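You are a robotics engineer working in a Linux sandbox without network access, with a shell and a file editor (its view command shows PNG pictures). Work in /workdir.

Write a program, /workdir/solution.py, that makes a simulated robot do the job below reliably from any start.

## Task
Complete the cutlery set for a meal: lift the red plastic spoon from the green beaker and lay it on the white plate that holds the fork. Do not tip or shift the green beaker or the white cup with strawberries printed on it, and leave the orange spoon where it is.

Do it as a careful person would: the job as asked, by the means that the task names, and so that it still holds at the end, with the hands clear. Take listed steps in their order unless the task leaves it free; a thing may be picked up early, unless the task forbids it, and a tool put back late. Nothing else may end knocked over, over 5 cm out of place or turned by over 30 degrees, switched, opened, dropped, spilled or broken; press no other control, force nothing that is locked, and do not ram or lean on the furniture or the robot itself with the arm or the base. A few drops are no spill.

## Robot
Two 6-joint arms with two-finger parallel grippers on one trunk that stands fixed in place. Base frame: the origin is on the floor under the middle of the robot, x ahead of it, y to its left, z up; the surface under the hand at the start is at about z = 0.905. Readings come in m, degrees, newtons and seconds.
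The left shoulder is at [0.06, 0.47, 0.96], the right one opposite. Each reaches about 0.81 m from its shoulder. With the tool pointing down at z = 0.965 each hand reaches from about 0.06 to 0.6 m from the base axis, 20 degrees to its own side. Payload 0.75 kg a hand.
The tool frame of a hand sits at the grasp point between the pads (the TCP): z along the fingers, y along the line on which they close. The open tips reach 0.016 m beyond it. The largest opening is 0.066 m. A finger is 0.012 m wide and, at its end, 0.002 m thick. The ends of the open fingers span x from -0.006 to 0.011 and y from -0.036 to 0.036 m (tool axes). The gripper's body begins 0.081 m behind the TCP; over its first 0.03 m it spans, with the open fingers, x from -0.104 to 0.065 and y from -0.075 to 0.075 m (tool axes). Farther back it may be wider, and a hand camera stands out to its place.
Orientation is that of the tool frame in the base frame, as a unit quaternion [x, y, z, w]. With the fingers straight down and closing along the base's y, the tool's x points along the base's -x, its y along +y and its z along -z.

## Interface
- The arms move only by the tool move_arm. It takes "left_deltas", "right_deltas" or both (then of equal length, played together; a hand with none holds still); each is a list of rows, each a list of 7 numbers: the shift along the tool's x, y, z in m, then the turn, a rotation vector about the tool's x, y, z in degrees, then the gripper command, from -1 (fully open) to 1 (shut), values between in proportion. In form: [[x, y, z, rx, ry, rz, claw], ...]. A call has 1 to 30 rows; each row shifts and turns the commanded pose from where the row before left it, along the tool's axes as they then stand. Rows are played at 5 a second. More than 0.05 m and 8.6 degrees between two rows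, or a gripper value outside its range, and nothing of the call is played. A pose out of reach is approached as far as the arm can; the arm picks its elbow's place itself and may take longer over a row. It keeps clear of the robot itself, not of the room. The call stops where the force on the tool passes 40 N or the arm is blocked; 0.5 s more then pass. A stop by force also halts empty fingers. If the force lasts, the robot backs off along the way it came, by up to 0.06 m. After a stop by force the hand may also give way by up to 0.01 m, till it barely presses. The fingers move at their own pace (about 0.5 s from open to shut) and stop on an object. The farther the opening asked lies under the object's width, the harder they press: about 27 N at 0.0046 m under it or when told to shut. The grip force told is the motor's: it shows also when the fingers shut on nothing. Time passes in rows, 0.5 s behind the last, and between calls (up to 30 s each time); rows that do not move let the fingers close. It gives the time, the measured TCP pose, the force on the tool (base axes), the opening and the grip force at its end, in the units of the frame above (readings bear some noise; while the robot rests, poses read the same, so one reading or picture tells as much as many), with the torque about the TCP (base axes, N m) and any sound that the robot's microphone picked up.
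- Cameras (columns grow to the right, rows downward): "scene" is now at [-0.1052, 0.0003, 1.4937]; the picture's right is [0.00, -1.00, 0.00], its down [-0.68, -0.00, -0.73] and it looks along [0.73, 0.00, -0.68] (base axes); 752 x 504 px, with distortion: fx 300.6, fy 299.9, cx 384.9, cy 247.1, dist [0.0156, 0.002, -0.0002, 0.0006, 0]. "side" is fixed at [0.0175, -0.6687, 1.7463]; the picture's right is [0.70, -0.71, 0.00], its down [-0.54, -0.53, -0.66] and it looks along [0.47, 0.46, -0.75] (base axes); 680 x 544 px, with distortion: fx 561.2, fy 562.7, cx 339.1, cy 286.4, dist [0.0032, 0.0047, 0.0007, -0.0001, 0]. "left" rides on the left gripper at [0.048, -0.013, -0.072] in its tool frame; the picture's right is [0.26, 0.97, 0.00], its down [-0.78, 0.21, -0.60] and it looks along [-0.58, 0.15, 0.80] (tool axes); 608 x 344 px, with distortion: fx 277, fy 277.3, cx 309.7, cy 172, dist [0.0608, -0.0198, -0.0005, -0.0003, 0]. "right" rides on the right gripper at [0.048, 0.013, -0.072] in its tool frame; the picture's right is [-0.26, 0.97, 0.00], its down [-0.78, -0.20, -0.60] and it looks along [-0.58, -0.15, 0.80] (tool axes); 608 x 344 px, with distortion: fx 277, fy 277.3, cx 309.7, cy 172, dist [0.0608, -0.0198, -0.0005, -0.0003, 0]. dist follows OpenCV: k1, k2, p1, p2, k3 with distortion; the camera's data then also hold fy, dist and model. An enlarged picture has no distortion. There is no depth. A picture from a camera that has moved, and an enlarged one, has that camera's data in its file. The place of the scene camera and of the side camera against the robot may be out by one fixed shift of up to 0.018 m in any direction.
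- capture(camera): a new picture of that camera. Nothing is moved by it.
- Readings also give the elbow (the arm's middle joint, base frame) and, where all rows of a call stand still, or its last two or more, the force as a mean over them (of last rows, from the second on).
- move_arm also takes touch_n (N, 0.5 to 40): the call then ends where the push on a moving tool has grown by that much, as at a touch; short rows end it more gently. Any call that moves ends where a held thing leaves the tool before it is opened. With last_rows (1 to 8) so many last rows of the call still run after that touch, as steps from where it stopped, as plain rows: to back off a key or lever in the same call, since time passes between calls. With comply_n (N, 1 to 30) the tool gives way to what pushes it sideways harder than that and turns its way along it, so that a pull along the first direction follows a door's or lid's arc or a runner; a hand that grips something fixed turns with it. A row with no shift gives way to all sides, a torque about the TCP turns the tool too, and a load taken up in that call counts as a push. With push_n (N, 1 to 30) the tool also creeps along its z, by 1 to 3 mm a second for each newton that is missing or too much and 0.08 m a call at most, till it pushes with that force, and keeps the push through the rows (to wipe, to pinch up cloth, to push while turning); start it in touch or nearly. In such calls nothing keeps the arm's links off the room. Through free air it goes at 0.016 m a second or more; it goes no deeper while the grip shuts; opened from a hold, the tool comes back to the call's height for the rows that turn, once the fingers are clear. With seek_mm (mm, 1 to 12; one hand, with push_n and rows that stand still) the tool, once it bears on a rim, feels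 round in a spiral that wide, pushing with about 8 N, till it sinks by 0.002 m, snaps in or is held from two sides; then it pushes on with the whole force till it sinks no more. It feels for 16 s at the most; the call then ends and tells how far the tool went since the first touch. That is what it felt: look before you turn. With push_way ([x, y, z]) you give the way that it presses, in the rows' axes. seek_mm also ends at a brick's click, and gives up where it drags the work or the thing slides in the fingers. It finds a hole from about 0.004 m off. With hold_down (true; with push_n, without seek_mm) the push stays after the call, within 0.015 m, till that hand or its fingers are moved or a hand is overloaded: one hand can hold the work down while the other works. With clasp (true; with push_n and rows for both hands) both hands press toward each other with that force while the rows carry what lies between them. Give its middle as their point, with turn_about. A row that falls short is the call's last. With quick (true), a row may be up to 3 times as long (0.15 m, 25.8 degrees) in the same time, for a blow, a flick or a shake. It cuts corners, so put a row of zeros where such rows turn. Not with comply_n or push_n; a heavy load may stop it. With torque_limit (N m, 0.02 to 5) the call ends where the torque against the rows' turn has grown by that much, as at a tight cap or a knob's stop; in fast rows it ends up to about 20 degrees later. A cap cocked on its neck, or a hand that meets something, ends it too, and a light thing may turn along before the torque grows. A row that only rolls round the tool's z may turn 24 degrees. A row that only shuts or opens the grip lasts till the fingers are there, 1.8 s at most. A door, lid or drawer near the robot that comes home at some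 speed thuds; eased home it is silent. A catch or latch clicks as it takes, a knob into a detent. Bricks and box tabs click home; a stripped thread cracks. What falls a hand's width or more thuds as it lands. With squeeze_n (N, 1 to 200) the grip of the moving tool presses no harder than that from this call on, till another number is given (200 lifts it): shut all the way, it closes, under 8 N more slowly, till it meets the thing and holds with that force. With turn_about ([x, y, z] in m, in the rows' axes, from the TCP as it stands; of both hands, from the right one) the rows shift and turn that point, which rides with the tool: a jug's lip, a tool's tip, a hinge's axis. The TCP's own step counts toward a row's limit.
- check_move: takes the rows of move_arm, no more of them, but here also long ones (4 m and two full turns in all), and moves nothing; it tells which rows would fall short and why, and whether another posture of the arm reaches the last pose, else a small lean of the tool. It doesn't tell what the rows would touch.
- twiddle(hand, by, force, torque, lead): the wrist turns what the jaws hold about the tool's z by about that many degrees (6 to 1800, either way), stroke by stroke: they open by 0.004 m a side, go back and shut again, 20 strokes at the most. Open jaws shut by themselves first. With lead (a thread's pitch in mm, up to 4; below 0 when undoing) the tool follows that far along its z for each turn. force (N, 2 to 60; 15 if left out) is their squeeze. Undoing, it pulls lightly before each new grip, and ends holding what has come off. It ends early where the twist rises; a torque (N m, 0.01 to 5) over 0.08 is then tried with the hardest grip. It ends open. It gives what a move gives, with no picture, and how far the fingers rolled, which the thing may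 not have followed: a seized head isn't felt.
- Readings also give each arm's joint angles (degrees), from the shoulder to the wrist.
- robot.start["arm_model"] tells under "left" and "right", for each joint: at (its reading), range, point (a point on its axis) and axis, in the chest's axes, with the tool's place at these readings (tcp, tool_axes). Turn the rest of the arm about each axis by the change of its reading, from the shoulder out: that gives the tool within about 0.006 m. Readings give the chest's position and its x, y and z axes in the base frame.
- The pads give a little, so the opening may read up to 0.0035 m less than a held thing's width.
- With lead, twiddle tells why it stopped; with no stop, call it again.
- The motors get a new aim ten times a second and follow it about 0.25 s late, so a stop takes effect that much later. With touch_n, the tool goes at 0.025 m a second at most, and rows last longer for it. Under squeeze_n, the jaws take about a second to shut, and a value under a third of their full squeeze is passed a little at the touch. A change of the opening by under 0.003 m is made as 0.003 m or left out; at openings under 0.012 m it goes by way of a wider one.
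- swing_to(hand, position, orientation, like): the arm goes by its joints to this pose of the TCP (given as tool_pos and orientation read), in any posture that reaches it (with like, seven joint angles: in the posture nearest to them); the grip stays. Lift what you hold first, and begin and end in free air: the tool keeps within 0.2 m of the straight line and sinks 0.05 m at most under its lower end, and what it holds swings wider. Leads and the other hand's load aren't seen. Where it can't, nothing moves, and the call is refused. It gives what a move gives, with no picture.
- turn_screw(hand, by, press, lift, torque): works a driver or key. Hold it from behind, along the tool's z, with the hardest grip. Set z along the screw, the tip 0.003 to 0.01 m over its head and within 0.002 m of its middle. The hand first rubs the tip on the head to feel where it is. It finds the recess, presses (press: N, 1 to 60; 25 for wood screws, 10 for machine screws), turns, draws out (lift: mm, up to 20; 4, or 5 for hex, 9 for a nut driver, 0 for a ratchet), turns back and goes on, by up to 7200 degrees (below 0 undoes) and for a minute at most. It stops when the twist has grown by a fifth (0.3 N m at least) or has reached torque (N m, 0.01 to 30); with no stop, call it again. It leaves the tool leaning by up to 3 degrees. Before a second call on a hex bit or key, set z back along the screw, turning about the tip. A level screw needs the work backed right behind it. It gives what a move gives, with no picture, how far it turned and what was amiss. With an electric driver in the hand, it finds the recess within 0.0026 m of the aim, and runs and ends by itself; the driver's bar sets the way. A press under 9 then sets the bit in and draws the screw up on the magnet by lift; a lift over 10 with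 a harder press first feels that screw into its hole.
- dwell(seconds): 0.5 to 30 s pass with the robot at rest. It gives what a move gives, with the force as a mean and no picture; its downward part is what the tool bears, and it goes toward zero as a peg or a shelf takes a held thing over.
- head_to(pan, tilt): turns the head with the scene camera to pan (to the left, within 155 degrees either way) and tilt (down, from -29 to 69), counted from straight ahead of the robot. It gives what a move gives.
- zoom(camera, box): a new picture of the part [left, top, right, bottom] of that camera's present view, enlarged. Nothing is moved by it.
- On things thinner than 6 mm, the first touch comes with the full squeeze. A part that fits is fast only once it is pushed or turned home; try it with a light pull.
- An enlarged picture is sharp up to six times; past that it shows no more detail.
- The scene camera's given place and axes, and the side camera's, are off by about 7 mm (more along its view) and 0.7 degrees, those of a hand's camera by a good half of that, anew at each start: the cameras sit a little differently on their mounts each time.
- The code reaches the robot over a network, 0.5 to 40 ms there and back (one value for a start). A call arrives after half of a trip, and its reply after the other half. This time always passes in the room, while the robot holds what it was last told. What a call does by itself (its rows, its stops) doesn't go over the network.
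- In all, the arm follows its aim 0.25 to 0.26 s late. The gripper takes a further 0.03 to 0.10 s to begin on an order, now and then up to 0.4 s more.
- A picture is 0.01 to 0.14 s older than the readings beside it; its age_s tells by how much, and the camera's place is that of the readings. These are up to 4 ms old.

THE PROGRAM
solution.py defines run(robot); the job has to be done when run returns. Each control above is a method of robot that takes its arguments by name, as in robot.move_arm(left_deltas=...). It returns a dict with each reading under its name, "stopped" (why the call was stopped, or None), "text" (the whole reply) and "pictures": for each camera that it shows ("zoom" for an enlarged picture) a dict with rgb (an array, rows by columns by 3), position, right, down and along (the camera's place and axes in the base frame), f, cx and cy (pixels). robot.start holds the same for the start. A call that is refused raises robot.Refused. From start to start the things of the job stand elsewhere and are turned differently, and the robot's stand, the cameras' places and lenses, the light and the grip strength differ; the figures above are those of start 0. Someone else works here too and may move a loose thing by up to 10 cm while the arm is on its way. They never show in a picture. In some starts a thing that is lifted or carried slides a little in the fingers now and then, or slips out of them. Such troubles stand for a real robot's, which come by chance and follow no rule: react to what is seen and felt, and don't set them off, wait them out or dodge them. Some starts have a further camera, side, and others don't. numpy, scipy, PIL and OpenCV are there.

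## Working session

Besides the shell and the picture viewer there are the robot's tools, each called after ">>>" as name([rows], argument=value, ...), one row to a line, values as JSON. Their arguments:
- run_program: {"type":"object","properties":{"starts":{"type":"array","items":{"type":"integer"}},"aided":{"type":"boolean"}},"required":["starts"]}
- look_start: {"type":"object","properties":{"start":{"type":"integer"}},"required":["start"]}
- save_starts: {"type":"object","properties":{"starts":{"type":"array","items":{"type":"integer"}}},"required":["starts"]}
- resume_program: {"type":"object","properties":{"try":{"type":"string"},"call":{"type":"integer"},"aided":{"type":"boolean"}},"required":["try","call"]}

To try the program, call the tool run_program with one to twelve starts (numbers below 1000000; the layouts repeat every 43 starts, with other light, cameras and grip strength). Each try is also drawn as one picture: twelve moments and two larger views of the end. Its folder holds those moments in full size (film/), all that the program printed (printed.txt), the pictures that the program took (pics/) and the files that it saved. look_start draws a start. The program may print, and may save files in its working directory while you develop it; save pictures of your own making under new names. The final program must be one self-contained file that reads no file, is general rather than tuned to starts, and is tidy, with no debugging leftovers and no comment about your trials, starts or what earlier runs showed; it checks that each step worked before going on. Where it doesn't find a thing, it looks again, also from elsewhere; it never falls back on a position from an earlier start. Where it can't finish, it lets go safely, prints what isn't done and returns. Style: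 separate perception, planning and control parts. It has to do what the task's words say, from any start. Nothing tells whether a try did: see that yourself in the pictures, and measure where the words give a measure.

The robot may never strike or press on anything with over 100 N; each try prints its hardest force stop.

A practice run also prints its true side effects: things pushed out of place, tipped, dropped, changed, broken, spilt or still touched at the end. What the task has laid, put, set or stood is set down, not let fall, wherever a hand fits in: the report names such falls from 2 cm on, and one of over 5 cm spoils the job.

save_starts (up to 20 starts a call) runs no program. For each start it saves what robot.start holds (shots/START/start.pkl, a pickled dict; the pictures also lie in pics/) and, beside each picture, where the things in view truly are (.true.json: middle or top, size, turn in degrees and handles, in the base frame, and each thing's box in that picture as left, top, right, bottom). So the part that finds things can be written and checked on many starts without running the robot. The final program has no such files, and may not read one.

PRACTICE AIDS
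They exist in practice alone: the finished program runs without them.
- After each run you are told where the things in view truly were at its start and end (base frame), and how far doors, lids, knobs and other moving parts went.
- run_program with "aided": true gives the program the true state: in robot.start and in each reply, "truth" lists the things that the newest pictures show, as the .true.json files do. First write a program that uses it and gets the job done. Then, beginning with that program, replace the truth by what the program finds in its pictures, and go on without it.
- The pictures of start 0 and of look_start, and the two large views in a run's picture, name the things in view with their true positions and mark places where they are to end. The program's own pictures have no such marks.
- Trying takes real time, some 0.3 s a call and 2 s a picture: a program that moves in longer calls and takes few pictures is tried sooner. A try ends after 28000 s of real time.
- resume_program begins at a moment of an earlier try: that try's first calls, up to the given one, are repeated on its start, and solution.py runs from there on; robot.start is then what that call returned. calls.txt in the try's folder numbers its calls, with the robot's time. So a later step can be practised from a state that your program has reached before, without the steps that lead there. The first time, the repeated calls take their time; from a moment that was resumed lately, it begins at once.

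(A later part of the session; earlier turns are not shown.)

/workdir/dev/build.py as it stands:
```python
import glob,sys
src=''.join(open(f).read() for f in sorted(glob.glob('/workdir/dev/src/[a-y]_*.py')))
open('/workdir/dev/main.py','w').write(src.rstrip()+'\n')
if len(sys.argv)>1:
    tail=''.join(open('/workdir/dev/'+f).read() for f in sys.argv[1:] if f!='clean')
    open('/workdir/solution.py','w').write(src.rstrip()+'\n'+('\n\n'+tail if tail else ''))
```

```bash
cd /workdir && cat dev/src/c_plan.py
```

```text
# ======================================================================================
# Planning
# ======================================================================================

class Kinematics:
    """One arm: heading, shoulder, elbow, forearm roll, wrist pitch and tool roll."""
    UPPER_ARM, FOREARM, HAND = (0.0595, 0.3), 0.3, 0.1998
    RANGES = np.array([[-173, -100, 6, -173, -100, -173], [173, 69, 170, 173, 120, 173]]) * DEG
    SHOULDER_STEP = np.array([0, 1, 0, 0, 0, 0])

    def __init__(self, side):
        self.side, self.sign = side, 1 if side == 'right' else -1
        self.shoulder = np.array([0.06, -0.47 * self.sign, 0.9602])
        self.mirror = np.array([self.sign, 1, 1, self.sign, 1, self.sign])
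        self.correction = np.eye(4)  # from the tool pose that is read to where the tool is seen to be

    def wrist(self, q):
        q = np.moveaxis(q, -1, 0)
        return (shift(*self.shoulder) @ turn('z', q[0]) @ turn('y', q[1])
                @ shift(self.UPPER_ARM[0], 0, self.UPPER_ARM[1]) @ turn('y', q[2]) @ shift(z=self.FOREARM))

    def tool(self, q):
        return (self.correction @ self.wrist(q) @ turn('z', q[..., 3]) @ turn('y', q[..., 4])
                @ turn('z', q[..., 5]) @ shift(z=self.HAND))

    def forearm(self, q):
        """Points round the forearm."""
        return carry(self.wrist(q), np.vstack([ring(0.035, z, count=6) for z in np.arange(-0.3, 0, 0.05)]))

    def solve(self, tool):
        """Joint angles for tool poses; NaN where they are out of reach."""
        tool = inverse(self.correction) @ tool
        upper, offset = np.hypot(*self.UPPER_ARM), np.arctan2(*self.UPPER_ARM)
        x, y, z = np.moveaxis(tool[..., :3, 3] - self.HAND * tool[..., :3, 2] - self.shoulder, -1, 0)
        span, heading, lean = np.sqrt(x * x + y * y + z * z), np.arctan2(y, x), np.arctan2(np.hypot(x, y), z)
        with np.errstate(invalid='ignore'):
            shoulder = lean - offset - np.arccos((upper ** 2 + span ** 2 - self.FOREARM ** 2) / (2 * upper * span))
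            forearm = lean + np.arccos((self.FOREARM ** 2 + span ** 2 - upper ** 2) / (2 * self.FOREARM * span))
        m = turn('y', -forearm) @ turn('z', -heading) @ tool
        return np.stack([heading, shoulder, forearm - shoulder, np.arctan2(m[..., 1, 2], m[..., 0, 2]),
                         np.arccos(np.clip(m[..., 2, 2], -1, 1)), np.arctan2(m[..., 2, 1], -m[..., 2, 0])], -1)

    def nearest(self, tool, q):
        """The posture that a short move from q can reach and that comes closest to the pose."""
        def misses(angles):
            miss = twist_of(inverse(tool) @ self.tool(angles))
            return np.r_[miss[:3], 0.04 * miss[3:], 0.004 * (angles - q)]

        return least_squares(misses, np.clip(q, *self.RANGES), bounds=self.RANGES, gtol=1e-12).x

    def raised(self, q, height):
        """The posture with the tool that much higher, by the shoulder alone."""
        radius = np.hypot(*(self.tool(q)[:2, 3] - self.shoulder[:2]))
        return q - self.SHOULDER_STEP * height / radius

    @staticmethod
    def strain(q):
        """A cost that grows near full stretch and the wrist's limits; infinite beyond them."""
        _, shoulder, elbow, twist, pitch, roll = np.moveaxis(q / DEG, -1, 0)
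        pitch_limit = np.interp(np.abs(roll), (105, 125), (116, 96))
        allowed = ((shoulder < 67) & (elbow > 22) & (elbow < 150) & (np.abs(twist) < 155)
                   & (pitch > 8) & (pitch < pitch_limit) & (np.abs(roll) < 170))
        cost = ((excess(55 - elbow) / 16) ** 2 + (excess(25 - pitch) / 12) ** 2
                + (excess(pitch + 12 - pitch_limit) / 10) ** 2 + (excess(np.abs(roll) - 155) / 12) ** 2
                + (excess(np.abs(twist) - 125) / 20) ** 2 + (roll / 300) ** 2)
        return np.where(allowed, cost, np.inf)


def excess(value):
    return np.maximum(value, 0)


# ---- Clearance ----------------------------------------------------------------------

def corner_distance(a, b):
    return np.hypot(excess(a), excess(b)) + np.minimum(np.maximum(a, b), 0)


def rod_distance(points, ends):
    axis = ends[1] - ends[0]
    along = np.clip((points - ends[0]) @ axis / (axis @ axis), 0, 1)
    return np.linalg.norm(points - ends[0] - along[..., None] * axis, axis=-1)


def box_distance(points, boxes):
    """For each set of points, the least distance to any of the boxes."""
    return np.min([np.linalg.norm(excess(np.maximum(low - points, points - high)), axis=-1).min(-1)
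                   for low, high in boxes], 0)


def vessel_gap(scene, points):
    """Room between each set of points and the beaker, the cup and the orange spoon."""
    def radius(thing):
        return np.hypot(points[..., 0] - thing.place[0], points[..., 1] - thing.place[1])

    height, r = points[..., 2] - COUNTER_Z, radius(scene.beaker)
    mouth = np.minimum(np.hypot(excess(BEAKER_RADIUS - 0.003 - r), excess(height - BEAKER_HEIGHT)),
                       height - BEAKER_HEIGHT + 0.02)
    beaker = np.where(r < BEAKER_RADIUS, mouth, corner_distance(r - BEAKER_RADIUS, height - BEAKER_HEIGHT))
    cup = corner_distance(radius(scene.cup) - CUP_RADIUS, height - CUP_HEIGHT) - 0.01
    orange = rod_distance(points, carry(scene.cup.pose, ORANGE_SPOON)) - 0.018
    return np.minimum(beaker, np.minimum(cup, orange)).min(-1)


def hand_gap(scene, side, tools, opening):
    """Room round a gripper. Only its fingertips may come down to the counter or the plate."""
    local = points_of(hand_boxes(side, opening))
    points = carry(tools, local)
    above = points[..., 2] - scene.floor(points) - np.interp(local[:, 2], (-0.06, 0), (0.018, -0.025))
    fork = rod_distance(points, scene.fork) - 0.012
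    return np.minimum(vessel_gap(scene, points), np.minimum(above, fork).min(-1))


def crowding(gap, least, ample):
    """A cost for little room; infinite under the least."""
    return np.where(gap < least, np.inf, 1.5 * (excess(ample - gap) / (ample - least)) ** 2)


def free_gap(scene, kin, q, load=None, other=None):
    """Room round an arm in free air, with its load (points in the tool frame) and beside
    the other hand, given as (side, tool pose, further points)."""
    local = points_of(hand_boxes(kin.side, FULL_OPENING))
    local = local if load is None else np.vstack([local, load])
    points = np.concatenate([carry(kin.tool(q), local), kin.forearm(q)], -2)
    gap = points[..., 2].min(-1) - COUNTER_Z - PLATE_HEIGHT
    if scene is not None:
        gap = np.minimum(gap, vessel_gap(scene, points))
        if scene.by_beaker:
            gap = np.minimum(gap, rod_distance(points, carry(scene.spoon.pose, SPOON_AXIS[[0, -1]])).min(-1))
    if other is not None:
        side, tool, further = other
        gap = np.minimum(gap, box_distance(carry(inverse(tool), points), hand_boxes(side, 0.012)))
        gap = np.minimum(gap, box_distance(carry(inverse(kin.tool(q)), further), hand_boxes(kin.side, FULL_OPENING)))
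    return gap


def plan_route(kin, start, goal, gap_of):
    """Waypoints to the goal: up by the shoulder as far as needed, across, and down.

    A stretched arm is folded with the shoulder at rest, since the friction of both joints
    together would read as a collision.
    """
    def route(lift):
        first, last = kin.raised(start, lift), kin.raised(goal, lift)
        fold = min(goal[2], 60 * DEG) - start[2]
        if start[2] > 48 * DEG or fold < 8 * DEG:
            return [first, last, goal]
        folded = first + fold * np.array([0, -0.6, 1, 0, 0, 0])
        return [first + kin.SHOULDER_STEP * (folded[1] - first[1] - 3 * DEG), folded, last, goal]

    def routes():
        yield from map(route, np.arange(0, 0.25, 0.03))
        for detour in np.random.default_rng(0).normal(size=(60, 6)) * (5, 8, 15, 10, 15, 10) * DEG:
            yield [np.clip(start + detour, *kin.RANGES), kin.raised(goal, 0.06), goal]

    wanted, best, best_gap = min(0.04, gap_of(start) - 0.003, gap_of(goal) - 0.003), None, -np.inf
    for waypoints in routes():
        legs = zip([start] + waypoints, waypoints)
        gap = gap_of(np.vstack([np.linspace(a, b, 14) for a, b in legs])).min()
        if gap >= wanted:
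            return waypoints
        if gap > best_gap:
            best, best_gap = waypoints, gap
    return best


# ---- Grasps -------------------------------------------------------------------------

GRASP_OPENING = 0.04
# Between these two ranges the jaws would flip the spoon over, and the spoon would kick the beaker.
EDGE_ROLLS, FACE_ROLLS = [*range(-24, 25, 6)], [*range(-90, -59, 6), *range(60, 91, 6)]
PINCH = np.array([0.003, 0, 0.007])  # where the spoon is to sit, in the tool frame


@dataclass
class Grasps:
    """Ways to pinch the spoon, given in its frame; one way or an array of them."""
    x: np.ndarray      # place along the spoon
    roll: np.ndarray   # about the handle; 0 pinches its edges, 90 degrees its faces
    lean: np.ndarray   # of the hand toward the handle's end
    flip: np.ndarray   # half a turn about the fingers
    skew: np.ndarray   # of the jaws against the spoon's length

    def __getitem__(self, k):
        return Grasps(self.x[k], self.roll[k], self.lean[k], self.flip[k], self.skew[k])

    def tool(self, back=0.0):
        """The tool in the spoon's frame, so far back along its way in."""
        height = np.where(self.x < HANDLE_X[0], 0.0065, 0.0025 * np.abs(np.sin(self.roll)))
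        lean = turn('y', self.lean / 2)
        return (shift(self.x, 0, height) @ turn('z', self.skew) @ turn('x', -self.roll) @ lean @ shift(z=back)
                @ lean @ turn('x', np.pi) @ turn('z', self.flip) @ shift(*-PINCH))

    def squared(self):
        """The grasp as it ends up once the pads have turned the spoon flat against them."""
        return replace(self, roll=np.round(self.roll / (np.pi / 2)) * np.pi / 2, skew=0 * self.skew)

    def angle_to(self, grasp):
        turned = (inverse(grasp.tool()) @ self.tool())[:, :3, :3]
        return np.arccos(np.clip((np.trace(turned, axis1=1, axis2=2) - 1) / 2, -1, 1))

    def clears_spoon(self, side):
        return box_distance(carry(inverse(self.tool()), SPOON_AXIS),
                            hand_boxes(side, GRASP_OPENING)[:BODY_BOXES]) > 0.018


def all_grasps(places, rolls, leans=range(-54, 67, 6), skews=(0,)):
    rolls, leans, skews = (np.array(angles) * DEG for angles in (rolls, leans, skews))
    return Grasps(*combos(places, rolls, leans, (0, np.pi), skews))


def grasp_costs(scene, kin, table):
    """How hard each grasp in the table is for this arm, where the spoon now lies."""
    tools, by_bowl = scene.spoon.pose @ table.tool(), table.x < HANDLE_X[0]
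    cost = kin.strain(kin.solve(tools)) + (table.lean / DEG / 70) ** 2 + 0.3 * (table.x > 0.052)
    if scene.by_beaker:
        cost += (1.2 * (np.abs(table.roll) > 45 * DEG) + ((table.roll - table.squared().roll) / DEG / 24) ** 2
                 + (table.skew / DEG / 18) ** 2 + 1.2 * by_bowl)
    else:
        # Only level jaws get both fingertips down beside something that lies flat.
        cost += (tools[:, 2, 1] / 0.08) ** 2 + (table.skew / DEG / 35) ** 2 + 1.0 * ~by_bowl
    chosen = np.argsort(cost)[:2500]
    chosen = chosen[np.isfinite(cost[chosen]) & table[chosen].clears_spoon(kin.side)]
    gap = np.full(len(cost), -1.0)
    gap[chosen] = np.min([hand_gap(scene, kin.side, scene.spoon.pose @ table[chosen].tool(back),
                                   GRASP_OPENING) for back in (0, 0.03)], 0)
    return cost + 1.6 * crowding(gap, 0.0025, 0.016)


def onward_cost(scene, kin, grasp, spots):
    """How hard it is to get the spoon onto the plate once it is held in this way."""
    grip = inverse(grasp.tool())
    ends = all_grasps((-0.012, 0.06), (0,), leans=(-27, 0, 27))
    room = crowding(room_to_take(kin.side, grip, ends).max(), 0.008, 0.03)
    passing = (1.7 if kin.side == 'right' else 4.5) + min(room, 2.5)
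    return min(passing, plan_lay(scene, kin, grip, spots, thorough=False)[0] / 2)


def plan_pick(scene, kins, tried=(), near=None):
    """The arm and the grasp with which to take the spoon from where it is, or None.

    It shuns grasps that were tried in vain and, if asked to, keeps near one.
    """
    if scene.by_beaker:
        tables = [all_grasps((-0.012, 0.012, 0.02, 0.03, 0.04, 0.05, 0.058), EDGE_ROLLS + FACE_ROLLS),
                  all_grasps((-0.046, -0.04), (-6, 0, 6), range(-54, 67, 3), range(-24, 25, 6))]
    else:
        tables = [all_grasps((BOWL_X, -0.01, 0.01, 0.03, 0.05), (0,), skews=range(-45, 46, 9))]
    spots, options = plate_spots(scene, 20), []
    for kin, table in product(kins, tables):
        if near is not None:
            table = table[table.angle_to(near) < 25 * DEG]
        cost = grasp_costs(scene, kin, table)
        cost += sum(0.8 * (table.angle_to(grasp) < 30 * DEG) for grasp in tried)
        held, ranked = table.squared(), np.argsort(cost)
        kinds = np.c_[held.x, held.roll, held.lean, held.flip][ranked]
        options += [(cost[k], kin, table[k]) for k in ranked[np.unique(kinds, axis=0, return_index=True)[1]]]
    best, least = None, np.inf
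    for cost, kin, grasp in sorted(options, key=lambda option: option[0]):
        if cost >= least:
            break
        cost += onward_cost(scene, kin, grasp.squared(), spots)
        if cost < least:
            best, least = (kin, grasp), cost
    return best


def in_sight(side, tools, points, opening):
    """The share of the points that the hand camera sees from each tool pose."""
    def picture(p):
        p = (p * (1, 1 if side == 'right' else -1, 1) - HAND_CAMERA) @ HAND_CAMERA_AXES.T
        return p[..., :2] / np.maximum(p[..., 2:], 0.01)

    seen = picture(carry(inverse(tools), points))
    share = ramp(1.05 - np.abs(seen[..., 0]), 0, 0.4) * ramp(0.6 - np.abs(seen[..., 1]), 0, 0.2)
    for piece in map(picture, finger_pieces(opening)):
        share *= ramp(outside_by(piece[hull_of(piece)], seen), -0.04, 0.12)
    return share.mean(-1)


HAND_CAMERA = np.array([0.048, 0.013, -0.072])  # of the right hand; the left is its mirror image
HAND_CAMERA_AXES = np.array([[-0.26, 0.97, 0], [-0.78, -0.2, -0.6], [-0.58, -0.15, 0.8]])


def plan_look(kin, things, grasp, gap_of, seed):
    """A posture near that of the grasp, well clear of all, from which the things are seen."""
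    spoon = things[0].pose
    backed = kin.solve(spoon @ grasp.tool(0.08))
    if not np.isfinite(backed).all():
        backed = kin.raised(kin.solve(spoon @ grasp.tool()), 0.08)
    scatter = np.array([3, 7, 14, 12, 16, 14]) * DEG
    q = backed + np.random.default_rng(seed).normal(size=(3000, 6)) * scatter
    tools = kin.tool(q)
    sights = np.vstack([carry(spoon, SPOON_AXIS)] + [thing.points[::12] for thing in things[1:]])
    camera = carry(inverse(spoon) @ tools, [HAND_CAMERA * (1, kin.sign, 1)])[:, 0]
    distance = np.linalg.norm(camera, axis=1)
    cost = (kin.strain(q) / 3 + 0.1 * (((q - backed) / scatter) ** 2).sum(1) + 12 * distance
            - 7 * in_sight(kin.side, tools, sights, FULL_OPENING)
            - 3 * np.minimum(np.abs(camera[:, 2]) / distance, 0.6))
    chosen = np.argsort(cost)[:500]
    cost = cost[chosen] + crowding(gap_of(q[chosen]), 0.035, 0.06)
    return q[chosen[cost.argmin()]] if np.isfinite(cost.min()) else kin.raised(backed, 0.05)


# ---- Laying down and handing over ---------------------------------------------------

def plate_spots(scene, step=10):
    """Poses of the spoon on the plate and clear of the fork, with a cost for each."""
    x, y, yaw = combos(np.arange(-0.03, 0.031, 0.015), np.arange(-0.06, 0.061, 0.015), np.arange(0, 360, step) * DEG)
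    poses = scene.plate.pose @ shift(x, y) @ turn('z', yaw)
    axis = carry(poses, SPOON_AXIS)
    edge = PLATE_RADIUS - np.linalg.norm(axis - scene.plate.place, axis=-1).max(-1)
    fork = np.abs(carry(inverse(scene.plate.pose), axis)[..., 1] - scene.fork_y).min(-1)
    cost = (crowding(edge, 0.025, 0.05) + crowding(fork, 0.035, 0.06) + 0.8 * np.abs(np.sin(yaw))
            + (np.hypot(x, y) / 0.04) ** 2)
    return poses[np.isfinite(cost)], cost[np.isfinite(cost)]


def counter_spots(scene):
    """Poses of the spoon on the bare counter to either side of the plate."""
    x, y, yaw = combos((-0.05, 0), (-0.3, -0.2, 0.18), np.arange(0, 360, 15) * DEG)
    poses = shift(x, y) @ shift(*scene.plate.place) @ turn('z', yaw)
    axis = carry(poses, SPOON_AXIS)
    bare = (scene.floor(axis).max(-1) <= COUNTER_Z) & (vessel_gap(scene, axis) > 0.03)
    return poses[bare], np.zeros(bare.sum())


def plan_lay(scene, kin, grip, spots, thorough=True):
    """The cost and the tool pose at which the held spoon touches down on one of the spots."""
    poses, cost = spots
    if not len(poses):
        return np.inf, None
    pitches, rolls = ((-12, -4, 4), range(-60, 61, 15)) if thorough else ((-4,), (-52, 0, 52))
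    k, pitch, roll = combos(np.arange(len(poses)), np.array(pitches) * DEG, np.array(rolls) * DEG)
    tilt = turn('y', pitch) @ turn('x', roll)
    lowest = np.vstack([np.vstack(SPOON.pieces)[::4], carry(inverse(grip), fingertips(0.012))])
    height = -carry(tilt, lowest)[..., 2].min(-1)
    tools = shift(z=scene.floor(poses[k, :3, 3]) - COUNTER_Z + height) @ poses[k] @ tilt @ inverse(grip)
    cost = (cost[k] + kin.strain(kin.solve(tools)) + crowding(0.022 - height, 0, 0.01)
            + (roll / DEG / 42) ** 2 + ((pitch / DEG + 4) / 14) ** 2)
    jaws = np.abs(tools[:, 2, 1])  # the sine of the jaws' slope
    cost += 2 * jaws ** 2 + np.where(jaws > 0.72, np.inf, 0)
    chosen = np.argsort(cost)[:600 if thorough else 40]
    cost = cost[chosen] + crowding(hand_gap(scene, kin.side, tools[chosen], 0.03), 0.005, 0.02)
    return cost.min(), tools[chosen[cost.argmin()]]


def room_to_take(giving_side, grip, table):
    """Room between the giving hand and the other, as that comes in for each of the grasps."""
    points = points_of(hand_boxes(OTHER_SIDE[giving_side], GRASP_OPENING))
    return np.min([box_distance(carry(grip @ table.tool(back), points), hand_boxes(giving_side, 0.012))
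                   for back in (0, 0.035)], 0)


def taking_grasps(giver, grip, taker):
    """The best grasps by the edges and by the faces for the taking hand, each with a cost."""
    for rolls, count in (((-20, -10, 0, 10, 20), 50), ((-100, -90, -80, 80, 90, 100), 30)):
        table = all_grasps(np.arange(-0.012, 0.061, 0.008), rolls, range(-45, 46, 9))
        table = table[table.clears_spoon(taker.side)]
        cost = (crowding(room_to_take(giver.side, grip, table), 0.008, 0.03)
                + ((table.roll - table.squared().roll) / DEG / 22) ** 2 + (table.lean / DEG / 60) ** 2
                - in_sight(taker.side, table.tool(0.03), SPOON_AXIS, GRASP_OPENING))
        yield from ((table[k], cost[k]) for k in np.argsort(cost)[:count] if np.isfinite(cost[k]))


def plan_hand_over(scene, giver, grip, taker, seed):
    """The cost, the giver's posture and the taker's grasp for passing the spoon in the air."""
    random = np.random.default_rng(seed)
    x, y, z = random.uniform((-0.08, -0.12, 0.1), (0.0, 0.16, 0.25), (16000, 3)).T
    poses = shift(scene.plate.place[0] + x, y, COUNTER_Z + z)
    poses[:, :3, :3] = Rotation.from_quat(random.normal(size=(len(x), 4))).as_matrix()
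    giving, leaving = (giver.solve(poses @ inverse(grip) @ shift(z=-back)) for back in (0, 0.07))
    base = giver.strain(giving) + giver.strain(leaving) / 2 + 4 * z - 4 * x
    usable = np.argsort(base)[:1800]
    usable = usable[np.isfinite(base[usable])]
    room = free_gap(scene, giver, giving[usable], carry(grip, SPOON_AXIS))
    poses, giving, base = poses[usable], giving[usable], base[usable] + crowding(room, 0.035, 0.06)
    spots, options = plate_spots(scene, 20), []
    for grasp, cost in taking_grasps(giver, grip, taker):
        taking = taker.solve(poses @ grasp.tool())
        total = (base + cost + taker.strain(taking) + taker.strain(taker.solve(poses @ grasp.tool(0.05))) / 2
                 + min(plan_lay(scene, taker, inverse(grasp.squared().tool()), spots, False)[0], 8))
        options += [(total[j], giving[j], taking[j], grasp) for j in np.argsort(total)[:12] if np.isfinite(total[j])]
    for cost, give, take, grasp in sorted(options, key=lambda option: option[0]):
        arms = (giver, give), (taker, take)
        forearms = np.linalg.norm(giver.forearm(give)[:, None] - taker.forearm(take), axis=-1).min()
        hands = min(box_distance(carry(inverse(kin.tool(q)), other.forearm(other_q)),
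                                 hand_boxes(kin.side, FULL_OPENING))
                    for (kin, q), (other, other_q) in (arms, arms[::-1]))
        if min(forearms, hands) > 0.08 and free_gap(scene, taker, take) > 0.035:
            return cost, give, grasp
    return np.inf, None, None
```

```bash
cd /workdir && cat dev/dbg.py; cat dev/drop.py; cat dev/t1.py; ls runs; ls shots | wc -l
```

```text
import pickle,traceback,time
np.set_printoptions(suppress=True,precision=1,linewidth=200)
LOG=[]; NOTE=open('notes.txt','w',buffering=1); STATE={'n':0,'k':0,'t':0}
def say(*a): print(f"[{STATE['n']} {STATE['t']:.0f}s]",*a,file=NOTE)
class Proxy:
    def __init__(s,r): s._r=r; s.start=r.start; s.Refused=r.Refused
    def __getattr__(s,n):
        def f(**k):
            STATE['n']+=1
            try: r=getattr(s._r,n)(**k)
            except s._r.Refused as e: say('REFUSED',n,e); raise
            STATE['t']=r.get('time_s',STATE['t']); LOG.append((n,k,r))
            if r.get('stopped'): say('STOP',n,r['stopped'])
            for line in r.get('text','').split('\n'):
                if 'sound' in line or 'heard' in line: say('SOUND',line[:200])
            if 'truth' in r: STATE['truth']=r['truth']
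            return r
        return f
_V=View.__init__
def _vi(s,p): _V(s,p); s.rgb=p['rgb']
View.__init__=_vi
_fit=search_outlines
def search_outlines(view,things,mount,ms,reach,covers=()):
    f=_fit(view,things,mount,ms,reach,covers)
    if reach>8:
        im=np.ascontiguousarray(view.rgb[...,::-1])
        for th,col in((things,(255,128,0)),([t.at(inverse(f.correction)@t.pose) for t in f.things],(0,255,255))):
            for p,n in outlines(view,th,covers):
                for u in view.project(p): cv2.circle(im,(int(round(u[0])),int(round(u[1]))),1,col,-1)
        STATE['k']+=1; cv2.imwrite(f"fit{STATE['k']:02d}.jpg",im)
        tw=twist_of(inverse(mount)@f.correction@mount)
        say(f"  fit{STATE['k']:02d} r{reach:.0f} q",np.round(np.array(f.quality)*100),f.seen,'d',tw[:3]*1000,tw[3:]/DEG)
    return f
def gs(g): return f"x{g.x*1000:.0f} roll{g.roll/DEG:.0f} lean{g.lean/DEG:.0f} flip{g.flip>1:d} skew{g.skew/DEG:.0f}"
def wrap(cls,name,show):
    old=getattr(cls,name)
    def f(s,*a,**k):
        r=None
        try: r=old(s,*a,**k); return r
        except Setback as e: say('SETBACK in',name,e); raise
        finally:
            t=show(s,a,r)
            if t: say(name,t)
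    setattr(cls,name,f)
def gripstr(s):
    if s.grip is None: return 'none'
    T=inverse(s.grip)@shift(*PINCH); y=T[:3,1]; z=T[:3,2]
    return f"pinch{T[:3,3]*1000} roll{np.degrees(np.arctan(-y[2]/y[1])):.0f} lean{np.degrees(np.arcsin(-z[0])):.0f} skew{np.degrees(np.arcsin(y[0])):.0f}"
wrap(Arm,'settle',lambda s,a,r:f"{s.side[0]} q{np.round(s.joints/DEG)} miss{(s.kin.tool(s.joints)[:3,3]-s.kin.tool(a[0])[:3,3])*1000} lag{(s.aim-s.joints)/DEG}")
wrap(Arm,'shut',lambda s,a,r:f"{s.side[0]} first {LOG[-2][2][s.side+'_opening']} {LOG[-2][2]['time_s']-[l for l in LOG[:-2] if 'time_s' in l[2]][-1][2]['time_s']:.1f}s opening {s.opening*1000:.1f} force {LOG[-1][2].get(s.side+'_finger_force')}")
wrap(Arm,'check_grip',lambda s,a,r:f"{s.side[0]} opening {s.opening*1000:.1f} {gripstr(s)}")
wrap(Arm,'ease_off',lambda s,a,r:f'z {s.reading[2,3]:.4f}')
wrap(Arm,'touch_down',lambda s,a,r:f"{s.side[0]} {r} read z {s.reading[2,3]:.4f} corrected {s.tool[:3,3]*1000}")
wrap(Job,'survey',lambda s,a,r:s.scene and f"{s.scene.support} spoon{s.scene.spoon.place*1000} beaker{s.scene.beaker.place[:2]*1000} cup{s.scene.cup.place[:2]*1000} plate{s.scene.plate.place[:2]*1000}")
_take=Job.close_on
def take(s,arm,g,*a,**k): say('TAKE',arm.side,gs(g),'cam',arm.mount.shifts[arm.mount.score.argmax()]*1000); return _take(s,arm,g,*a,**k)
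Job.close_on=take
wrap(Job,'lay',lambda s,a,r:'done')
def run(robot):
    try: Job(Proxy(robot)).carry_out()
    except Exception: traceback.print_exc(file=NOTE); print('CRASH')
    for t in STATE.get('truth',[]):
        if 'spoon' in t['name']: say('truth',t['centre'],t['tilt'])
    say('END'); pickle.dump((robot.start,LOG),open('log.pkl','wb'))
_play=Arm.play; FAULT={}
def play(s,tw,**k):
    if 'at' not in FAULT:
        rng=np.random.default_rng(int(abs(s.robot.start['left_tool_pos'][0])*1e4)); FAULT.update(at=rng.integers(2,32),rows=0)
    if s.grip is not None and np.abs(tw).max()>0.012 and FAULT['rows']>=0:
        left=FAULT['at']-FAULT['rows']
        if len(tw)>=left and left>=0:
            if left: _play(s,tw[:left])
            s.opening_aim=0.04; _play(s,np.zeros((3,6))); s.opening_aim=0; _play(s,np.zeros((3,6))); FAULT['rows']=-1
            say('DROP at',s.reading[:3,3]*1000); return 'made-up slip'
        FAULT['rows']+=len(tw)
    return _play(s,tw,**k)
Arm.play=play
import sys,pickle,time; sys.path.insert(0,'dev')
from main import *; import truth
np.set_printoptions(suppress=True,precision=1,linewidth=200)
def ang(a): return (a+180)%360-180
def yaw(T): return np.degrees(np.arctan2(T[1,0],T[0,0]))
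def draw(im,view,things,col=(0,255,255)):
    for p,n in outlines(view,things,()):
        for u in view.project(p): cv2.circle(im,(int(round(u[0])),int(round(u[1]))),1,col,-1)
if __name__=='__main__':
  for i in (1,2,5,8,14,19,20,21,24,31,38,41):
    D=pickle.load(open(f'runs/007_start{i}/log.pkl','rb')); T=truth.load(i)[1]; t=time.time()
    v=View(D['wide']['pictures']['zoom']); p,off=find_plate(v); b=find_beaker(v); c=find_cup(v); s,sup=find_spoon(v,Scene(p,off,b))
    e=lambda th,n:(th.place[:2]-T[n]['centre'][:2])*1000
    print(i,'bk',e(b,'green beaker'),'sp',e(s,'red'),sup,round(ang(yaw(s.pose)-T['red']['yaw']+90),1),'cup',e(c,'strawberry print pot'),round(ang(yaw(c.pose)-T['strawberry print pot']['yaw']+90)),'pl',e(p,'dinner plate'),round(yaw(p.pose)),round(off,3),np.array([refine(v,x.at(x.pose,spread(.003,1))).quality[0] for x in (s,b,p)])*100,round(time.time()-t,1))
004_start0
005_start0
005_start7
006_start0
006_start7
007_start1
007_start14
007_start19
007_start2
007_start20
007_start21
007_start24
007_start31
007_start38
007_start41
007_start5
007_start8
008_start6
008_start7
009_start19
009_start20
009_start21
009_start22
009_start5
009_start8
010_start19
010_start20
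010_start22
010_start5
010_start8
011_start129
011_start137
011_start143
011_start147
011_start152
011_start153
011_start158
011_start160
011_start170
011_start20
012_start170
012_start201
012_start202
012_start203
012_start204
012_start229
60
```

```bash
cd /workdir && python3 dev/build.py dbg.py && python3 dev/t1.py
```

```text
1 bk [5.9 0.9] sp [7.6 1.8] rim 0.4 cup [14.6 -6. ] -10 pl [0.4 2.1] -2 0.04 [91.3 80.  96.2] 0.9
2 bk [-0.2 -3.4] sp [-0.5 -3.2] rim 0.4 cup [ 1.9 -1.7] 5 pl [-3.9 -3.5] 6 0.048 [99.2 82.5 96.2] 0.9
5 bk [12.9 -7.7] sp [11.3 -8.5] rim -0.2 cup [ 6.7 -7.3] -2 pl [14.9 -4.3] -2 0.04 [100.   95.   62.5] 0.9
8 bk [ 0.3 -0.1] sp [1.9 0. ] rim -0.1 cup [-2.2 -0.5] 8 pl [1.7 0. ] -2 0.04 [94.9 78.8 90. ] 0.9
14 bk [20.4  5.3] sp [20.2  5.4] rim 0.2 cup [18.   4.1] 0 pl [17.4  7.6] -2 0.044 [95.3 95.  51.2] 0.9
19 bk [-4.2  0.2] sp [-5.6  1.1] rim 0.1 cup [-4.9  2.3] 0 pl [-4.6 -0.4] -2 0.04 [70.1 93.8 96.2] 1.1
20 bk [25.9  9.6] sp [31.   8.6] rim 0.9 cup [28.9  3.8] 8 pl [28.9 12.9] 2 0.044 [100.   88.8  46.2] 0.9
21 bk [13.9 -3.2] sp [18.3 -3.3] rim -0.3 cup [11.6 -7.5] 5 pl [18.   1.6] -2 0.04 [99.  78.8 50. ] 0.9
24 bk [  4.1 -12.3] sp [  3.5 -13.8] rim 0.7 cup [ 1.3 -8.7] 2 pl [  5.4 -11.9] -2 0.04 [96.9 76.2 95. ] 1.0
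31 bk [-5.8 13.8] sp [-6.  13.1] rim 0.3 cup [-9.7 17.1] 4 pl [-4.2 14.2] -2 0.04 [100.   85.   91.2] 1.3
38 bk [ 2.  17.3] sp [ 3.2 19.4] rim 1.5 cup [ 7.  16.2] 2 pl [-3.3 17.2] 6 0.052 [75.7 85.  98.8] 0.9
41 bk [-7.2  0.9] sp [-7.   0.7] rim -0.9 cup [-8.3  2.2] 0 pl [-4.2  0.2] -2 0.04 [100.   95.   96.2] 0.9
```

>>> run_program(starts=[57,84,72,48,62,63,51,43,46,73])

```text
start 57: the program ran to its end; ended at 252 s after 102 calls; force stops 0; side effects: baby spoon is still touched; picture: runs/013_start57/film.png
truly, at the start (base frame, m): baby spoon middle [0.549, -0.067, 0.993], turned 55.0 degrees; dinner plate middle [0.56, 0.15, 0.914], turned 90.0 degrees; green beaker middle [0.519, -0.046, 0.948], turned 55.0 degrees; strawberry print pot middle [0.48, -0.212, 0.955], turned -162.0 degrees; used green bowl middle [0.29, -0.86, 0.936], turned 130.0 degrees; fork middle [0.524, 0.198, 0.919], turned 89.0 degrees; blender speed dial middle [0.22, -0.997, 0.99], turned to 0.0 degrees (shut 0.0, open 120.0); dishwasher power button middle [0.162, -0.74, 0.771], slid to -0.0 (shut 0.0, open 0.002); dishwasher program dial middle [0.102, -0.731, 0.777], turned to 0.0 degrees (shut 0.0, open 240.0); used side plate middle [0.04, -0.9, 0.914], turned 130.0 degrees; baby spoon middle [0.471, -0.185, 0.977], turned -162.0 degrees; blender middle [0.22, -1.09, 0.98], turned -180.0 degrees; batter jug middle [0.756, -0.65, 0.965], turned -100.0 degrees
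truly, at the end (base frame, m): baby spoon middle [0.519, 0.036, 1.137], turned 21.0 degrees; dinner plate middle [0.56, 0.15, 0.914], turned 90.0 degrees; green beaker middle [0.519, -0.046, 0.948], turned 55.0 degrees; strawberry print pot middle [0.48, -0.212, 0.955], turned -162.0 degrees; fork middle [0.524, 0.198, 0.919], turned 89.0 degrees; baby spoon middle [0.471, -0.185, 0.977], turned -162.0 degrees; green sponge middle [0.732, 0.173, 0.92]; lettuce heart middle [0.77, -0.05, 0.932], turned 90.0 degrees; lettuce heart middle [0.8, 0.04, 0.932], turned 115.0 degrees; strawberry middle [0.729, -0.138, 0.919], turned 90.0 degrees; strawberry middle [0.774, -0.135, 0.919], turned 90.0 degrees; probe thermometer middle [0.726, 0.25, 0.913], turned -174.0 degrees; thermometer power button middle [0.717, 0.336, 0.924], slid to -0.0 (shut 0.0, open 0.003); strawberry middle [0.819, -0.132, 0.919], turned 90.0 degrees
truly, parts that move: blender speed dial turns from 0 (shut) to 120 (open) degrees: 0 at the start, 0 to 0 on the way, 0 at the end; dishwasher power button slides from 0 (shut) to 2 (open) mm: -0 at the start, -0 to -0 on the way, -0 at the end; dishwasher program dial turns from 0 (shut) to 240 (open) degrees: 0 at the start, 0 to 0 on the way, 0 at the end; inner bench cabinet drawer slides from 0 (shut) to 380 (open) mm: 0 at the start, 0 to 0 on the way, 0 at the end; thermometer power button slides from 0 (shut) to 3 (open) mm: -0 at the start, -0 to -0 on the way, -0 at the end; dial turns from 0 (shut) to 355 (open) degrees: 0 at the start, 0 to 0 on the way, 0 at the end; top end bench drawer slides from 0 (shut) to 380 (open) mm: 0 at the start, 0 to 0 on the way, 0 at the end; label maker print button slides from 0 (shut) to 3 (open) mm: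 -0 at the start, -0 to -0 on the way, -0 at the end
Setback: the left hand does not see the spoon where it should be
Setback: the left hand does not see the spoon where it should be
Setback: the left hand does not see the spoon where it should be
Setback: the left hand does not see the spoon where it should be
Setback: the left hand does not see the spoon where it should be
Setback: the left hand does not see the spoon where it should be
Setback: the left hand does not see the spoon where it should be
Setback: the left hand does not see the spoon where it should be
Setback: the left hand does not see the spoon where it should be
Setback: the spoon cannot be laid down as it is held
Setback: the spoon cannot be laid down as it is held
Not done: the red spoon has not been laid on the plate.

start 84: the program ran to its end; ended at 99 s after 69 calls; force stops 0; side effects: none; picture: runs/013_start84/film.png
truly, at the start (base frame, m): baby spoon middle [0.587, -0.124, 0.993], turned 43.0 degrees; dinner plate middle [0.61, 0.2, 0.914], turned 90.0 degrees; green beaker middle [0.562, -0.097, 0.948], turned 43.0 degrees; strawberry print pot middle [0.582, -0.266, 0.955], turned 105.0 degrees; used green bowl middle [0.34, -0.81, 0.936], turned 130.0 degrees; blender speed dial middle [0.27, -0.947, 0.99], turned to 0.0 degrees (shut 0.0, open 120.0); dishwasher power button middle [0.212, -0.69, 0.771], slid to -0.0 (shut 0.0, open 0.002); used side plate middle [0.09, -0.85, 0.914], turned 130.0 degrees; blender jug middle [0.245, -1.04, 1.158], turned -180.0 degrees; blender middle [0.27, -1.04, 0.98], turned -180.0 degrees; fork middle [0.574, 0.248, 0.919], turned 89.0 degrees; dishwasher program dial middle [0.152, -0.681, 0.777], turned to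 0.0 degrees (shut 0.0, open 240.0)
truly, at the end (base frame, m): baby spoon middle [0.61, 0.19, 0.912], turned -87.0 degrees; dinner plate middle [0.61, 0.2, 0.914], turned 90.0 degrees; green beaker middle [0.562, -0.097, 0.948], turned 43.0 degrees; strawberry print pot middle [0.582, -0.266, 0.955], turned 105.0 degrees; used green bowl middle [0.34, -0.81, 0.936], turned 130.0 degrees; fork middle [0.574, 0.248, 0.919], turned 89.0 degrees; baby spoon middle [0.609, -0.259, 0.977], turned 105.0 degrees; dishwasher power button middle [0.212, -0.69, 0.771], slid to -0.0 (shut 0.0, open 0.002); dishwasher program dial middle [0.152, -0.681, 0.777], turned to 0.0 degrees (shut 0.0, open 240.0)
truly, parts that move: blender speed dial turns from 0 (shut) to 120 (open) degrees: 0 at the start, 0 to 0 on the way, 0 at the end; dishwasher power button slides from 0 (shut) to 2 (open) mm: -0 at the start, -0 to -0 on the way, -0 at the end; dishwasher program dial turns from 0 (shut) to 240 (open) degrees: 0 at the start, 0 to 0 on the way, 0 at the end; inner bench cabinet drawer slides from 0 (shut) to 380 (open) mm: 0 at the start, 0 to 0 on the way, 0 at the end; thermometer power button slides from 0 (shut) to 3 (open) mm: -0 at the start, -0 to -0 on the way, -0 at the end; top end bench drawer slides from 0 (shut) to 380 (open) mm: 0 at the start, 0 to 0 on the way, 0 at the end; dial turns from 0 (shut) to 355 (open) degrees: 0 at the start, 0 to 0 on the way, 0 at the end
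The red spoon lies on the plate.

start 72: the program ran to its end; ended at 75 s after 52 calls; force stops 0; side effects: none; picture: runs/013_start72/film.png
truly, at the start (base frame, m): baby spoon middle [0.513, -0.047, 0.993], turned 129.0 degrees; dinner plate middle [0.56, 0.2, 0.914], turned 90.0 degrees; green beaker middle [0.484, -0.07, 0.948], turned 129.0 degrees; strawberry print pot middle [0.618, -0.135, 0.955], turned 84.0 degrees; used green bowl middle [0.29, -0.81, 0.936], turned 130.0 degrees; fork middle [0.524, 0.248, 0.919], turned 89.0 degrees; batter jug middle [0.756, -0.6, 0.965], turned -100.0 degrees; measuring jug middle [0.742, -0.82, 0.975], turned 150.0 degrees
truly, at the end (base frame, m): baby spoon middle [0.565, 0.176, 0.914], turned 78.0 degrees; dinner plate middle [0.56, 0.2, 0.914], turned 90.0 degrees; green beaker middle [0.484, -0.07, 0.948], turned 129.0 degrees; strawberry print pot middle [0.618, -0.135, 0.955], turned 84.0 degrees; used green bowl middle [0.29, -0.81, 0.936], turned 130.0 degrees; fork middle [0.524, 0.248, 0.919], turned 89.0 degrees; dishwasher power button middle [0.162, -0.69, 0.771], slid to -0.0 (shut 0.0, open 0.002)
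truly, parts that move: dishwasher power button slides from 0 (shut) to 2 (open) mm: -0 at the start, -0 to -0 on the way, -0 at the end; thermometer power button slides from 0 (shut) to 3 (open) mm: -0 at the start, -0 to -0 on the way, -0 at the end; dial turns from 0 (shut) to 355 (open) degrees: 0 at the start, 0 to 0 on the way, 0 at the end; top end bench drawer slides from 0 (shut) to 380 (open) mm: 0 at the start, 0 to 0 on the way, 0 at the end
The red spoon lies on the plate.

start 48: the program ran to its end; ended at 96 s after 67 calls; force stops 0; side effects: none; picture: runs/013_start48/film.png
truly, at the start (base frame, m): baby spoon middle [0.615, -0.046, 0.993], turned 86.0 degrees; dinner plate middle [0.56, 0.15, 0.914], turned 90.0 degrees; green beaker middle [0.578, -0.043, 0.948], turned 86.0 degrees; strawberry print pot middle [0.474, -0.217, 0.955], turned -42.0 degrees; used green bowl middle [0.29, -0.86, 0.936], turned 130.0 degrees; fork middle [0.524, 0.198, 0.919], turned 89.0 degrees; dishwasher program dial middle [0.102, -0.731, 0.777], turned to 0.0 degrees (shut 0.0, open 240.0); used side plate middle [0.04, -0.9, 0.914], turned 130.0 degrees; blender middle [0.22, -1.09, 0.98], turned -180.0 degrees; baby spoon middle [0.455, -0.238, 0.977], turned -42.0 degrees; batter jug middle [0.756, -0.65, 0.965], turned -100.0 degrees
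truly, at the end (base frame, m): baby spoon middle [0.56, 0.134, 0.913], turned -91.0 degrees; dinner plate middle [0.56, 0.15, 0.914], turned 90.0 degrees; green beaker middle [0.578, -0.043, 0.948], turned 86.0 degrees; strawberry print pot middle [0.474, -0.217, 0.955], turned -42.0 degrees; baby spoon middle [0.455, -0.238, 0.977], turned -42.0 degrees; fork middle [0.524, 0.198, 0.919], turned 89.0 degrees; used green bowl middle [0.29, -0.86, 0.936], turned 130.0 degrees
truly, parts that move: dishwasher program dial turns from 0 (shut) to 240 (open) degrees: 0 at the start, 0 to 0 on the way, 0 at the end; thermometer power button slides from 0 (shut) to 3 (open) mm: -0 at the start, -0 to -0 on the way, -0 at the end; dial turns from 0 (shut) to 355 (open) degrees: 0 at the start, 0 to 0 on the way, 0 at the end; top end bench drawer slides from 0 (shut) to 380 (open) mm: 0 at the start, 0 to 0 on the way, 0 at the end; label maker print button slides from 0 (shut) to 3 (open) mm: -0 at the start, -0 to -0 on the way, -0 at the end
The red spoon lies on the plate.

start 62: the program ran to its end; ended at 100 s after 73 calls; force stops 0; side effects: none; picture: runs/013_start62/film.png
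truly, at the start (base frame, m): baby spoon middle [0.655, -0.098, 0.993], turned 75.0 degrees; dinner plate middle [0.61, 0.15, 0.914], turned 90.0 degrees; green beaker middle [0.619, -0.088, 0.948], turned 75.0 degrees; strawberry print pot middle [0.654, -0.22, 0.955], turned -138.0 degrees; fork middle [0.574, 0.198, 0.919], turned 89.0 degrees; baby spoon middle [0.635, -0.199, 0.977], turned -138.0 degrees
truly, at the end (base frame, m): baby spoon middle [0.608, 0.132, 0.913], turned -93.0 degrees; dinner plate middle [0.61, 0.15, 0.914], turned 90.0 degrees; green beaker middle [0.619, -0.088, 0.948], turned 75.0 degrees; strawberry print pot middle [0.654, -0.22, 0.955], turned -138.0 degrees; used green bowl middle [0.34, -0.86, 0.936], turned 130.0 degrees
truly, parts that move: inner bench cabinet drawer slides from 0 (shut) to 380 (open) mm: 0 at the start, 0 to 0 on the way, 0 at the end; thermometer power button slides from 0 (shut) to 3 (open) mm: -0 at the start, -0 to -0 on the way, -0 at the end; dial turns from 0 (shut) to 355 (open) degrees: 0 at the start, 0 to 0 on the way, 0 at the end; top end bench drawer slides from 0 (shut) to 380 (open) mm: 0 at the start, 0 to 0 on the way, 0 at the end
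The red spoon lies on the plate.

start 63: the program ran to its end; ended at 98 s after 70 calls; force stops 0; side effects: none; picture: runs/013_start63/film.png
truly, at the start (base frame, m): baby spoon middle [0.726, -0.131, 0.993], turned 116.0 degrees; dinner plate middle [0.61, 0.05, 0.914], turned 90.0 degrees; green beaker middle [0.693, -0.148, 0.948], turned 116.0 degrees; strawberry print pot middle [0.653, -0.36, 0.955], turned -55.0 degrees; fork middle [0.574, 0.098, 0.919], turned 89.0 degrees; baby spoon middle [0.63, -0.376, 0.977], turned -55.0 degrees
truly, at the end (base frame, m): baby spoon middle [0.617, 0.04, 0.914], turned -89.0 degrees; dinner plate middle [0.61, 0.05, 0.914], turned 90.0 degrees; green beaker middle [0.693, -0.148, 0.948], turned 116.0 degrees; strawberry print pot middle [0.653, -0.36, 0.955], turned -55.0 degrees; baby spoon middle [0.63, -0.376, 0.977], turned -55.0 degrees
truly, parts that move: inner bench cabinet drawer slides from 0 (shut) to 380 (open) mm: 0 at the start, 0 to 0 on the way, 0 at the end; thermometer power button slides from 0 (shut) to 3 (open) mm: -0 at the start, -0 to -0 on the way, -0 at the end; top end bench drawer slides from 0 (shut) to 380 (open) mm: 0 at the start, 0 to 0 on the way, 0 at the end; dial turns from 0 (shut) to 355 (open) degrees: 0 at the start, 0 to 0 on the way, 0 at the end; label maker print button slides from 0 (shut) to 3 (open) mm: -0 at the start, -0 to -0 on the way, -0 at the end; milk label key slides from 0 (shut) to 3 (open) mm: -0 at the start, -0 to -0 on the way, -0 at the end; label maker power button slides from 0 (shut) to 3 (open) mm: -0 at the start, -0 to -0 on the way, -0 at the end
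The red spoon lies on the plate.

start 51: the program ran to its end; ended at 61 s after 43 calls; force stops 0; side effects: none; picture: runs/013_start51/film.png
truly, at the start (base frame, m): baby spoon middle [0.583, -0.012, 0.993], turned -53.0 degrees; dinner plate middle [0.61, 0.25, 0.914], turned 90.0 degrees; green beaker middle [0.613, 0.01, 0.948], turned -53.0 degrees; strawberry print pot middle [0.549, -0.109, 0.955], turned 175.0 degrees; baby spoon middle [0.551, -0.081, 0.977], turned 175.0 degrees; fork middle [0.574, 0.298, 0.919], turned 89.0 degrees
truly, at the end (base frame, m): baby spoon middle [0.613, 0.218, 0.914], turned -80.0 degrees; dinner plate middle [0.61, 0.25, 0.914], turned 90.0 degrees; green beaker middle [0.613, 0.01, 0.948], turned -53.0 degrees; strawberry print pot middle [0.549, -0.109, 0.955], turned 175.0 degrees; used green bowl middle [0.34, -0.76, 0.936], turned 130.0 degrees; fork middle [0.574, 0.298, 0.919], turned 89.0 degrees; dishwasher power button middle [0.212, -0.64, 0.771], slid to -0.0 (shut 0.0, open 0.002)
truly, parts that move: dishwasher power button slides from 0 (shut) to 2 (open) mm: -0 at the start, -0 to -0 on the way, -0 at the end; thermometer power button slides from 0 (shut) to 3 (open) mm: -0 at the start, -0 to -0 on the way, -0 at the end; top end bench drawer slides from 0 (shut) to 380 (open) mm: 0 at the start, 0 to 0 on the way, 0 at the end; dial turns from 0 (shut) to 355 (open) degrees: 0 at the start, 0 to 0 on the way, 0 at the end
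The red spoon lies on the plate.

start 43: the program ran to its end; ended at 98 s after 67 calls; force stops 0; side effects: none; picture: runs/013_start43/film.png
truly, at the start (base frame, m): baby spoon middle [0.542, -0.078, 0.993], turned 100.0 degrees; dinner plate middle [0.61, 0.2, 0.914], turned 90.0 degrees; green beaker middle [0.506, -0.084, 0.948], turned 100.0 degrees; strawberry print pot middle [0.587, -0.281, 0.955], turned -137.0 degrees; used green bowl middle [0.34, -0.81, 0.936], turned 130.0 degrees; fork middle [0.574, 0.248, 0.919], turned 89.0 degrees
truly, at the end (base frame, m): baby spoon middle [0.611, 0.182, 0.913], turned -92.0 degrees; dinner plate middle [0.61, 0.2, 0.914], turned 90.0 degrees; green beaker middle [0.506, -0.084, 0.948], turned 100.0 degrees; strawberry print pot middle [0.587, -0.281, 0.955], turned -137.0 degrees; baby spoon middle [0.568, -0.26, 0.977], turned -137.0 degrees; used green bowl middle [0.34, -0.81, 0.936], turned 130.0 degrees; fork middle [0.574, 0.248, 0.919], turned 89.0 degrees; dishwasher power button middle [0.212, -0.69, 0.771], slid to -0.0 (shut 0.0, open 0.002); dishwasher program dial middle [0.152, -0.681, 0.777], turned to 0.0 degrees (shut 0.0, open 240.0)
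truly, parts that move: dishwasher power button slides from 0 (shut) to 2 (open) mm: -0 at the start, -0 to -0 on the way, -0 at the end; dishwasher program dial turns from 0 (shut) to 240 (open) degrees: 0 at the start, 0 to 0 on the way, 0 at the end; inner bench cabinet drawer slides from 0 (shut) to 380 (open) mm: 0 at the start, 0 to 0 on the way, 0 at the end; thermometer power button slides from 0 (shut) to 3 (open) mm: -0 at the start, -0 to -0 on the way, -0 at the end; top end bench drawer slides from 0 (shut) to 380 (open) mm: 0 at the start, 0 to 0 on the way, 0 at the end; dial turns from 0 (shut) to 355 (open) degrees: 0 at the start, 0 to 0 on the way, 0 at the end
The red spoon lies on the plate.

start 46: the program ran to its end; ended at 55 s after 46 calls; force stops 0; side effects: none; picture: runs/013_start46/film.png
truly, at the start (base frame, m): baby spoon middle [0.489, 0.018, 0.993], turned 112.0 degrees; dinner plate middle [0.56, 0.2, 0.914], turned 90.0 degrees; green beaker middle [0.455, 0.004, 0.948], turned 112.0 degrees; strawberry print pot middle [0.601, -0.309, 0.955], turned -13.0 degrees; used green bowl middle [0.29, -0.81, 0.936], turned 130.0 degrees; fork middle [0.524, 0.248, 0.919], turned 89.0 degrees; batter jug middle [0.756, -0.6, 0.965], turned -100.0 degrees; baby spoon middle [0.594, -0.336, 0.977], turned -14.0 degrees; measuring jug middle [0.742, -0.82, 0.975], turned 150.0 degrees
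truly, at the end (base frame, m): baby spoon middle [0.56, 0.183, 0.921], turned 2.0 degrees; dinner plate middle [0.56, 0.2, 0.914], turned 90.0 degrees; green beaker middle [0.455, 0.004, 0.948], turned 112.0 degrees; strawberry print pot middle [0.601, -0.309, 0.955], turned -13.0 degrees; baby spoon middle [0.594, -0.336, 0.977], turned -14.0 degrees; used green bowl middle [0.29, -0.81, 0.936], turned 130.0 degrees; fork middle [0.524, 0.248, 0.919], turned 89.0 degrees
truly, parts that move: thermometer power button slides from 0 (shut) to 3 (open) mm: -0 at the start, -0 to -0 on the way, -0 at the end; dial turns from 0 (shut) to 355 (open) degrees: 0 at the start, 0 to 0 on the way, 0 at the end; top end bench drawer slides from 0 (shut) to 380 (open) mm: 0 at the start, 0 to 0 on the way, 0 at the end
The red spoon lies on the plate.

start 73: the program ran to its end; ended at 54 s after 45 calls; force stops 0; side effects: none; picture: runs/013_start73/film.png
truly, at the start (base frame, m): baby spoon middle [0.486, -0.013, 0.993], turned 153.0 degrees; dinner plate middle [0.56, 0.2, 0.914], turned 90.0 degrees; green beaker middle [0.469, -0.046, 0.948], turned 153.0 degrees; strawberry print pot middle [0.587, -0.315, 0.955], turned -138.0 degrees; used green bowl middle [0.29, -0.81, 0.936], turned 130.0 degrees; fork middle [0.524, 0.248, 0.919], turned 89.0 degrees; blender middle [0.22, -1.04, 0.98], turned -180.0 degrees; used side plate middle [0.04, -0.85, 0.914], turned 130.0 degrees; batter jug middle [0.757, -0.6, 0.965], turned -100.0 degrees; green sponge middle [0.732, 0.223, 0.92]; measuring jug middle [0.743, -0.82, 0.975], turned 150.0 degrees; probe thermometer middle [0.726, 0.301, 0.913], turned -174.0 degrees; thermometer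 power button middle [0.717, 0.386, 0.924], slid to -0.0 (shut 0.0, open 0.003); baby spoon middle [0.568, -0.294, 0.977], turned -138.0 degrees
truly, at the end (base frame, m): baby spoon middle [0.561, 0.185, 0.913], turned -91.0 degrees; dinner plate middle [0.56, 0.2, 0.914], turned 90.0 degrees; green beaker middle [0.469, -0.046, 0.948], turned 153.0 degrees; strawberry print pot middle [0.587, -0.315, 0.955], turned -138.0 degrees; baby spoon middle [0.568, -0.294, 0.977], turned -138.0 degrees; fork middle [0.524, 0.248, 0.919], turned 89.0 degrees; used green bowl middle [0.29, -0.81, 0.936], turned 130.0 degrees; dishwasher power button middle [0.162, -0.69, 0.771], slid to -0.0 (shut 0.0, open 0.002)
truly, parts that move: thermometer power button slides from 0 (shut) to 3 (open) mm: -0 at the start, -0 to -0 on the way, -0 at the end; dishwasher power button slides from 0 (shut) to 2 (open) mm: -0 at the start, -0 to -0 on the way, -0 at the end; top end bench drawer slides from 0 (shut) to 380 (open) mm: 0 at the start, 0 to 0 on the way, 0 at the end; dial turns from 0 (shut) to 355 (open) degrees: 0 at the start, 0 to 0 on the way, 0 at the end
The red spoon lies on the plate.
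```

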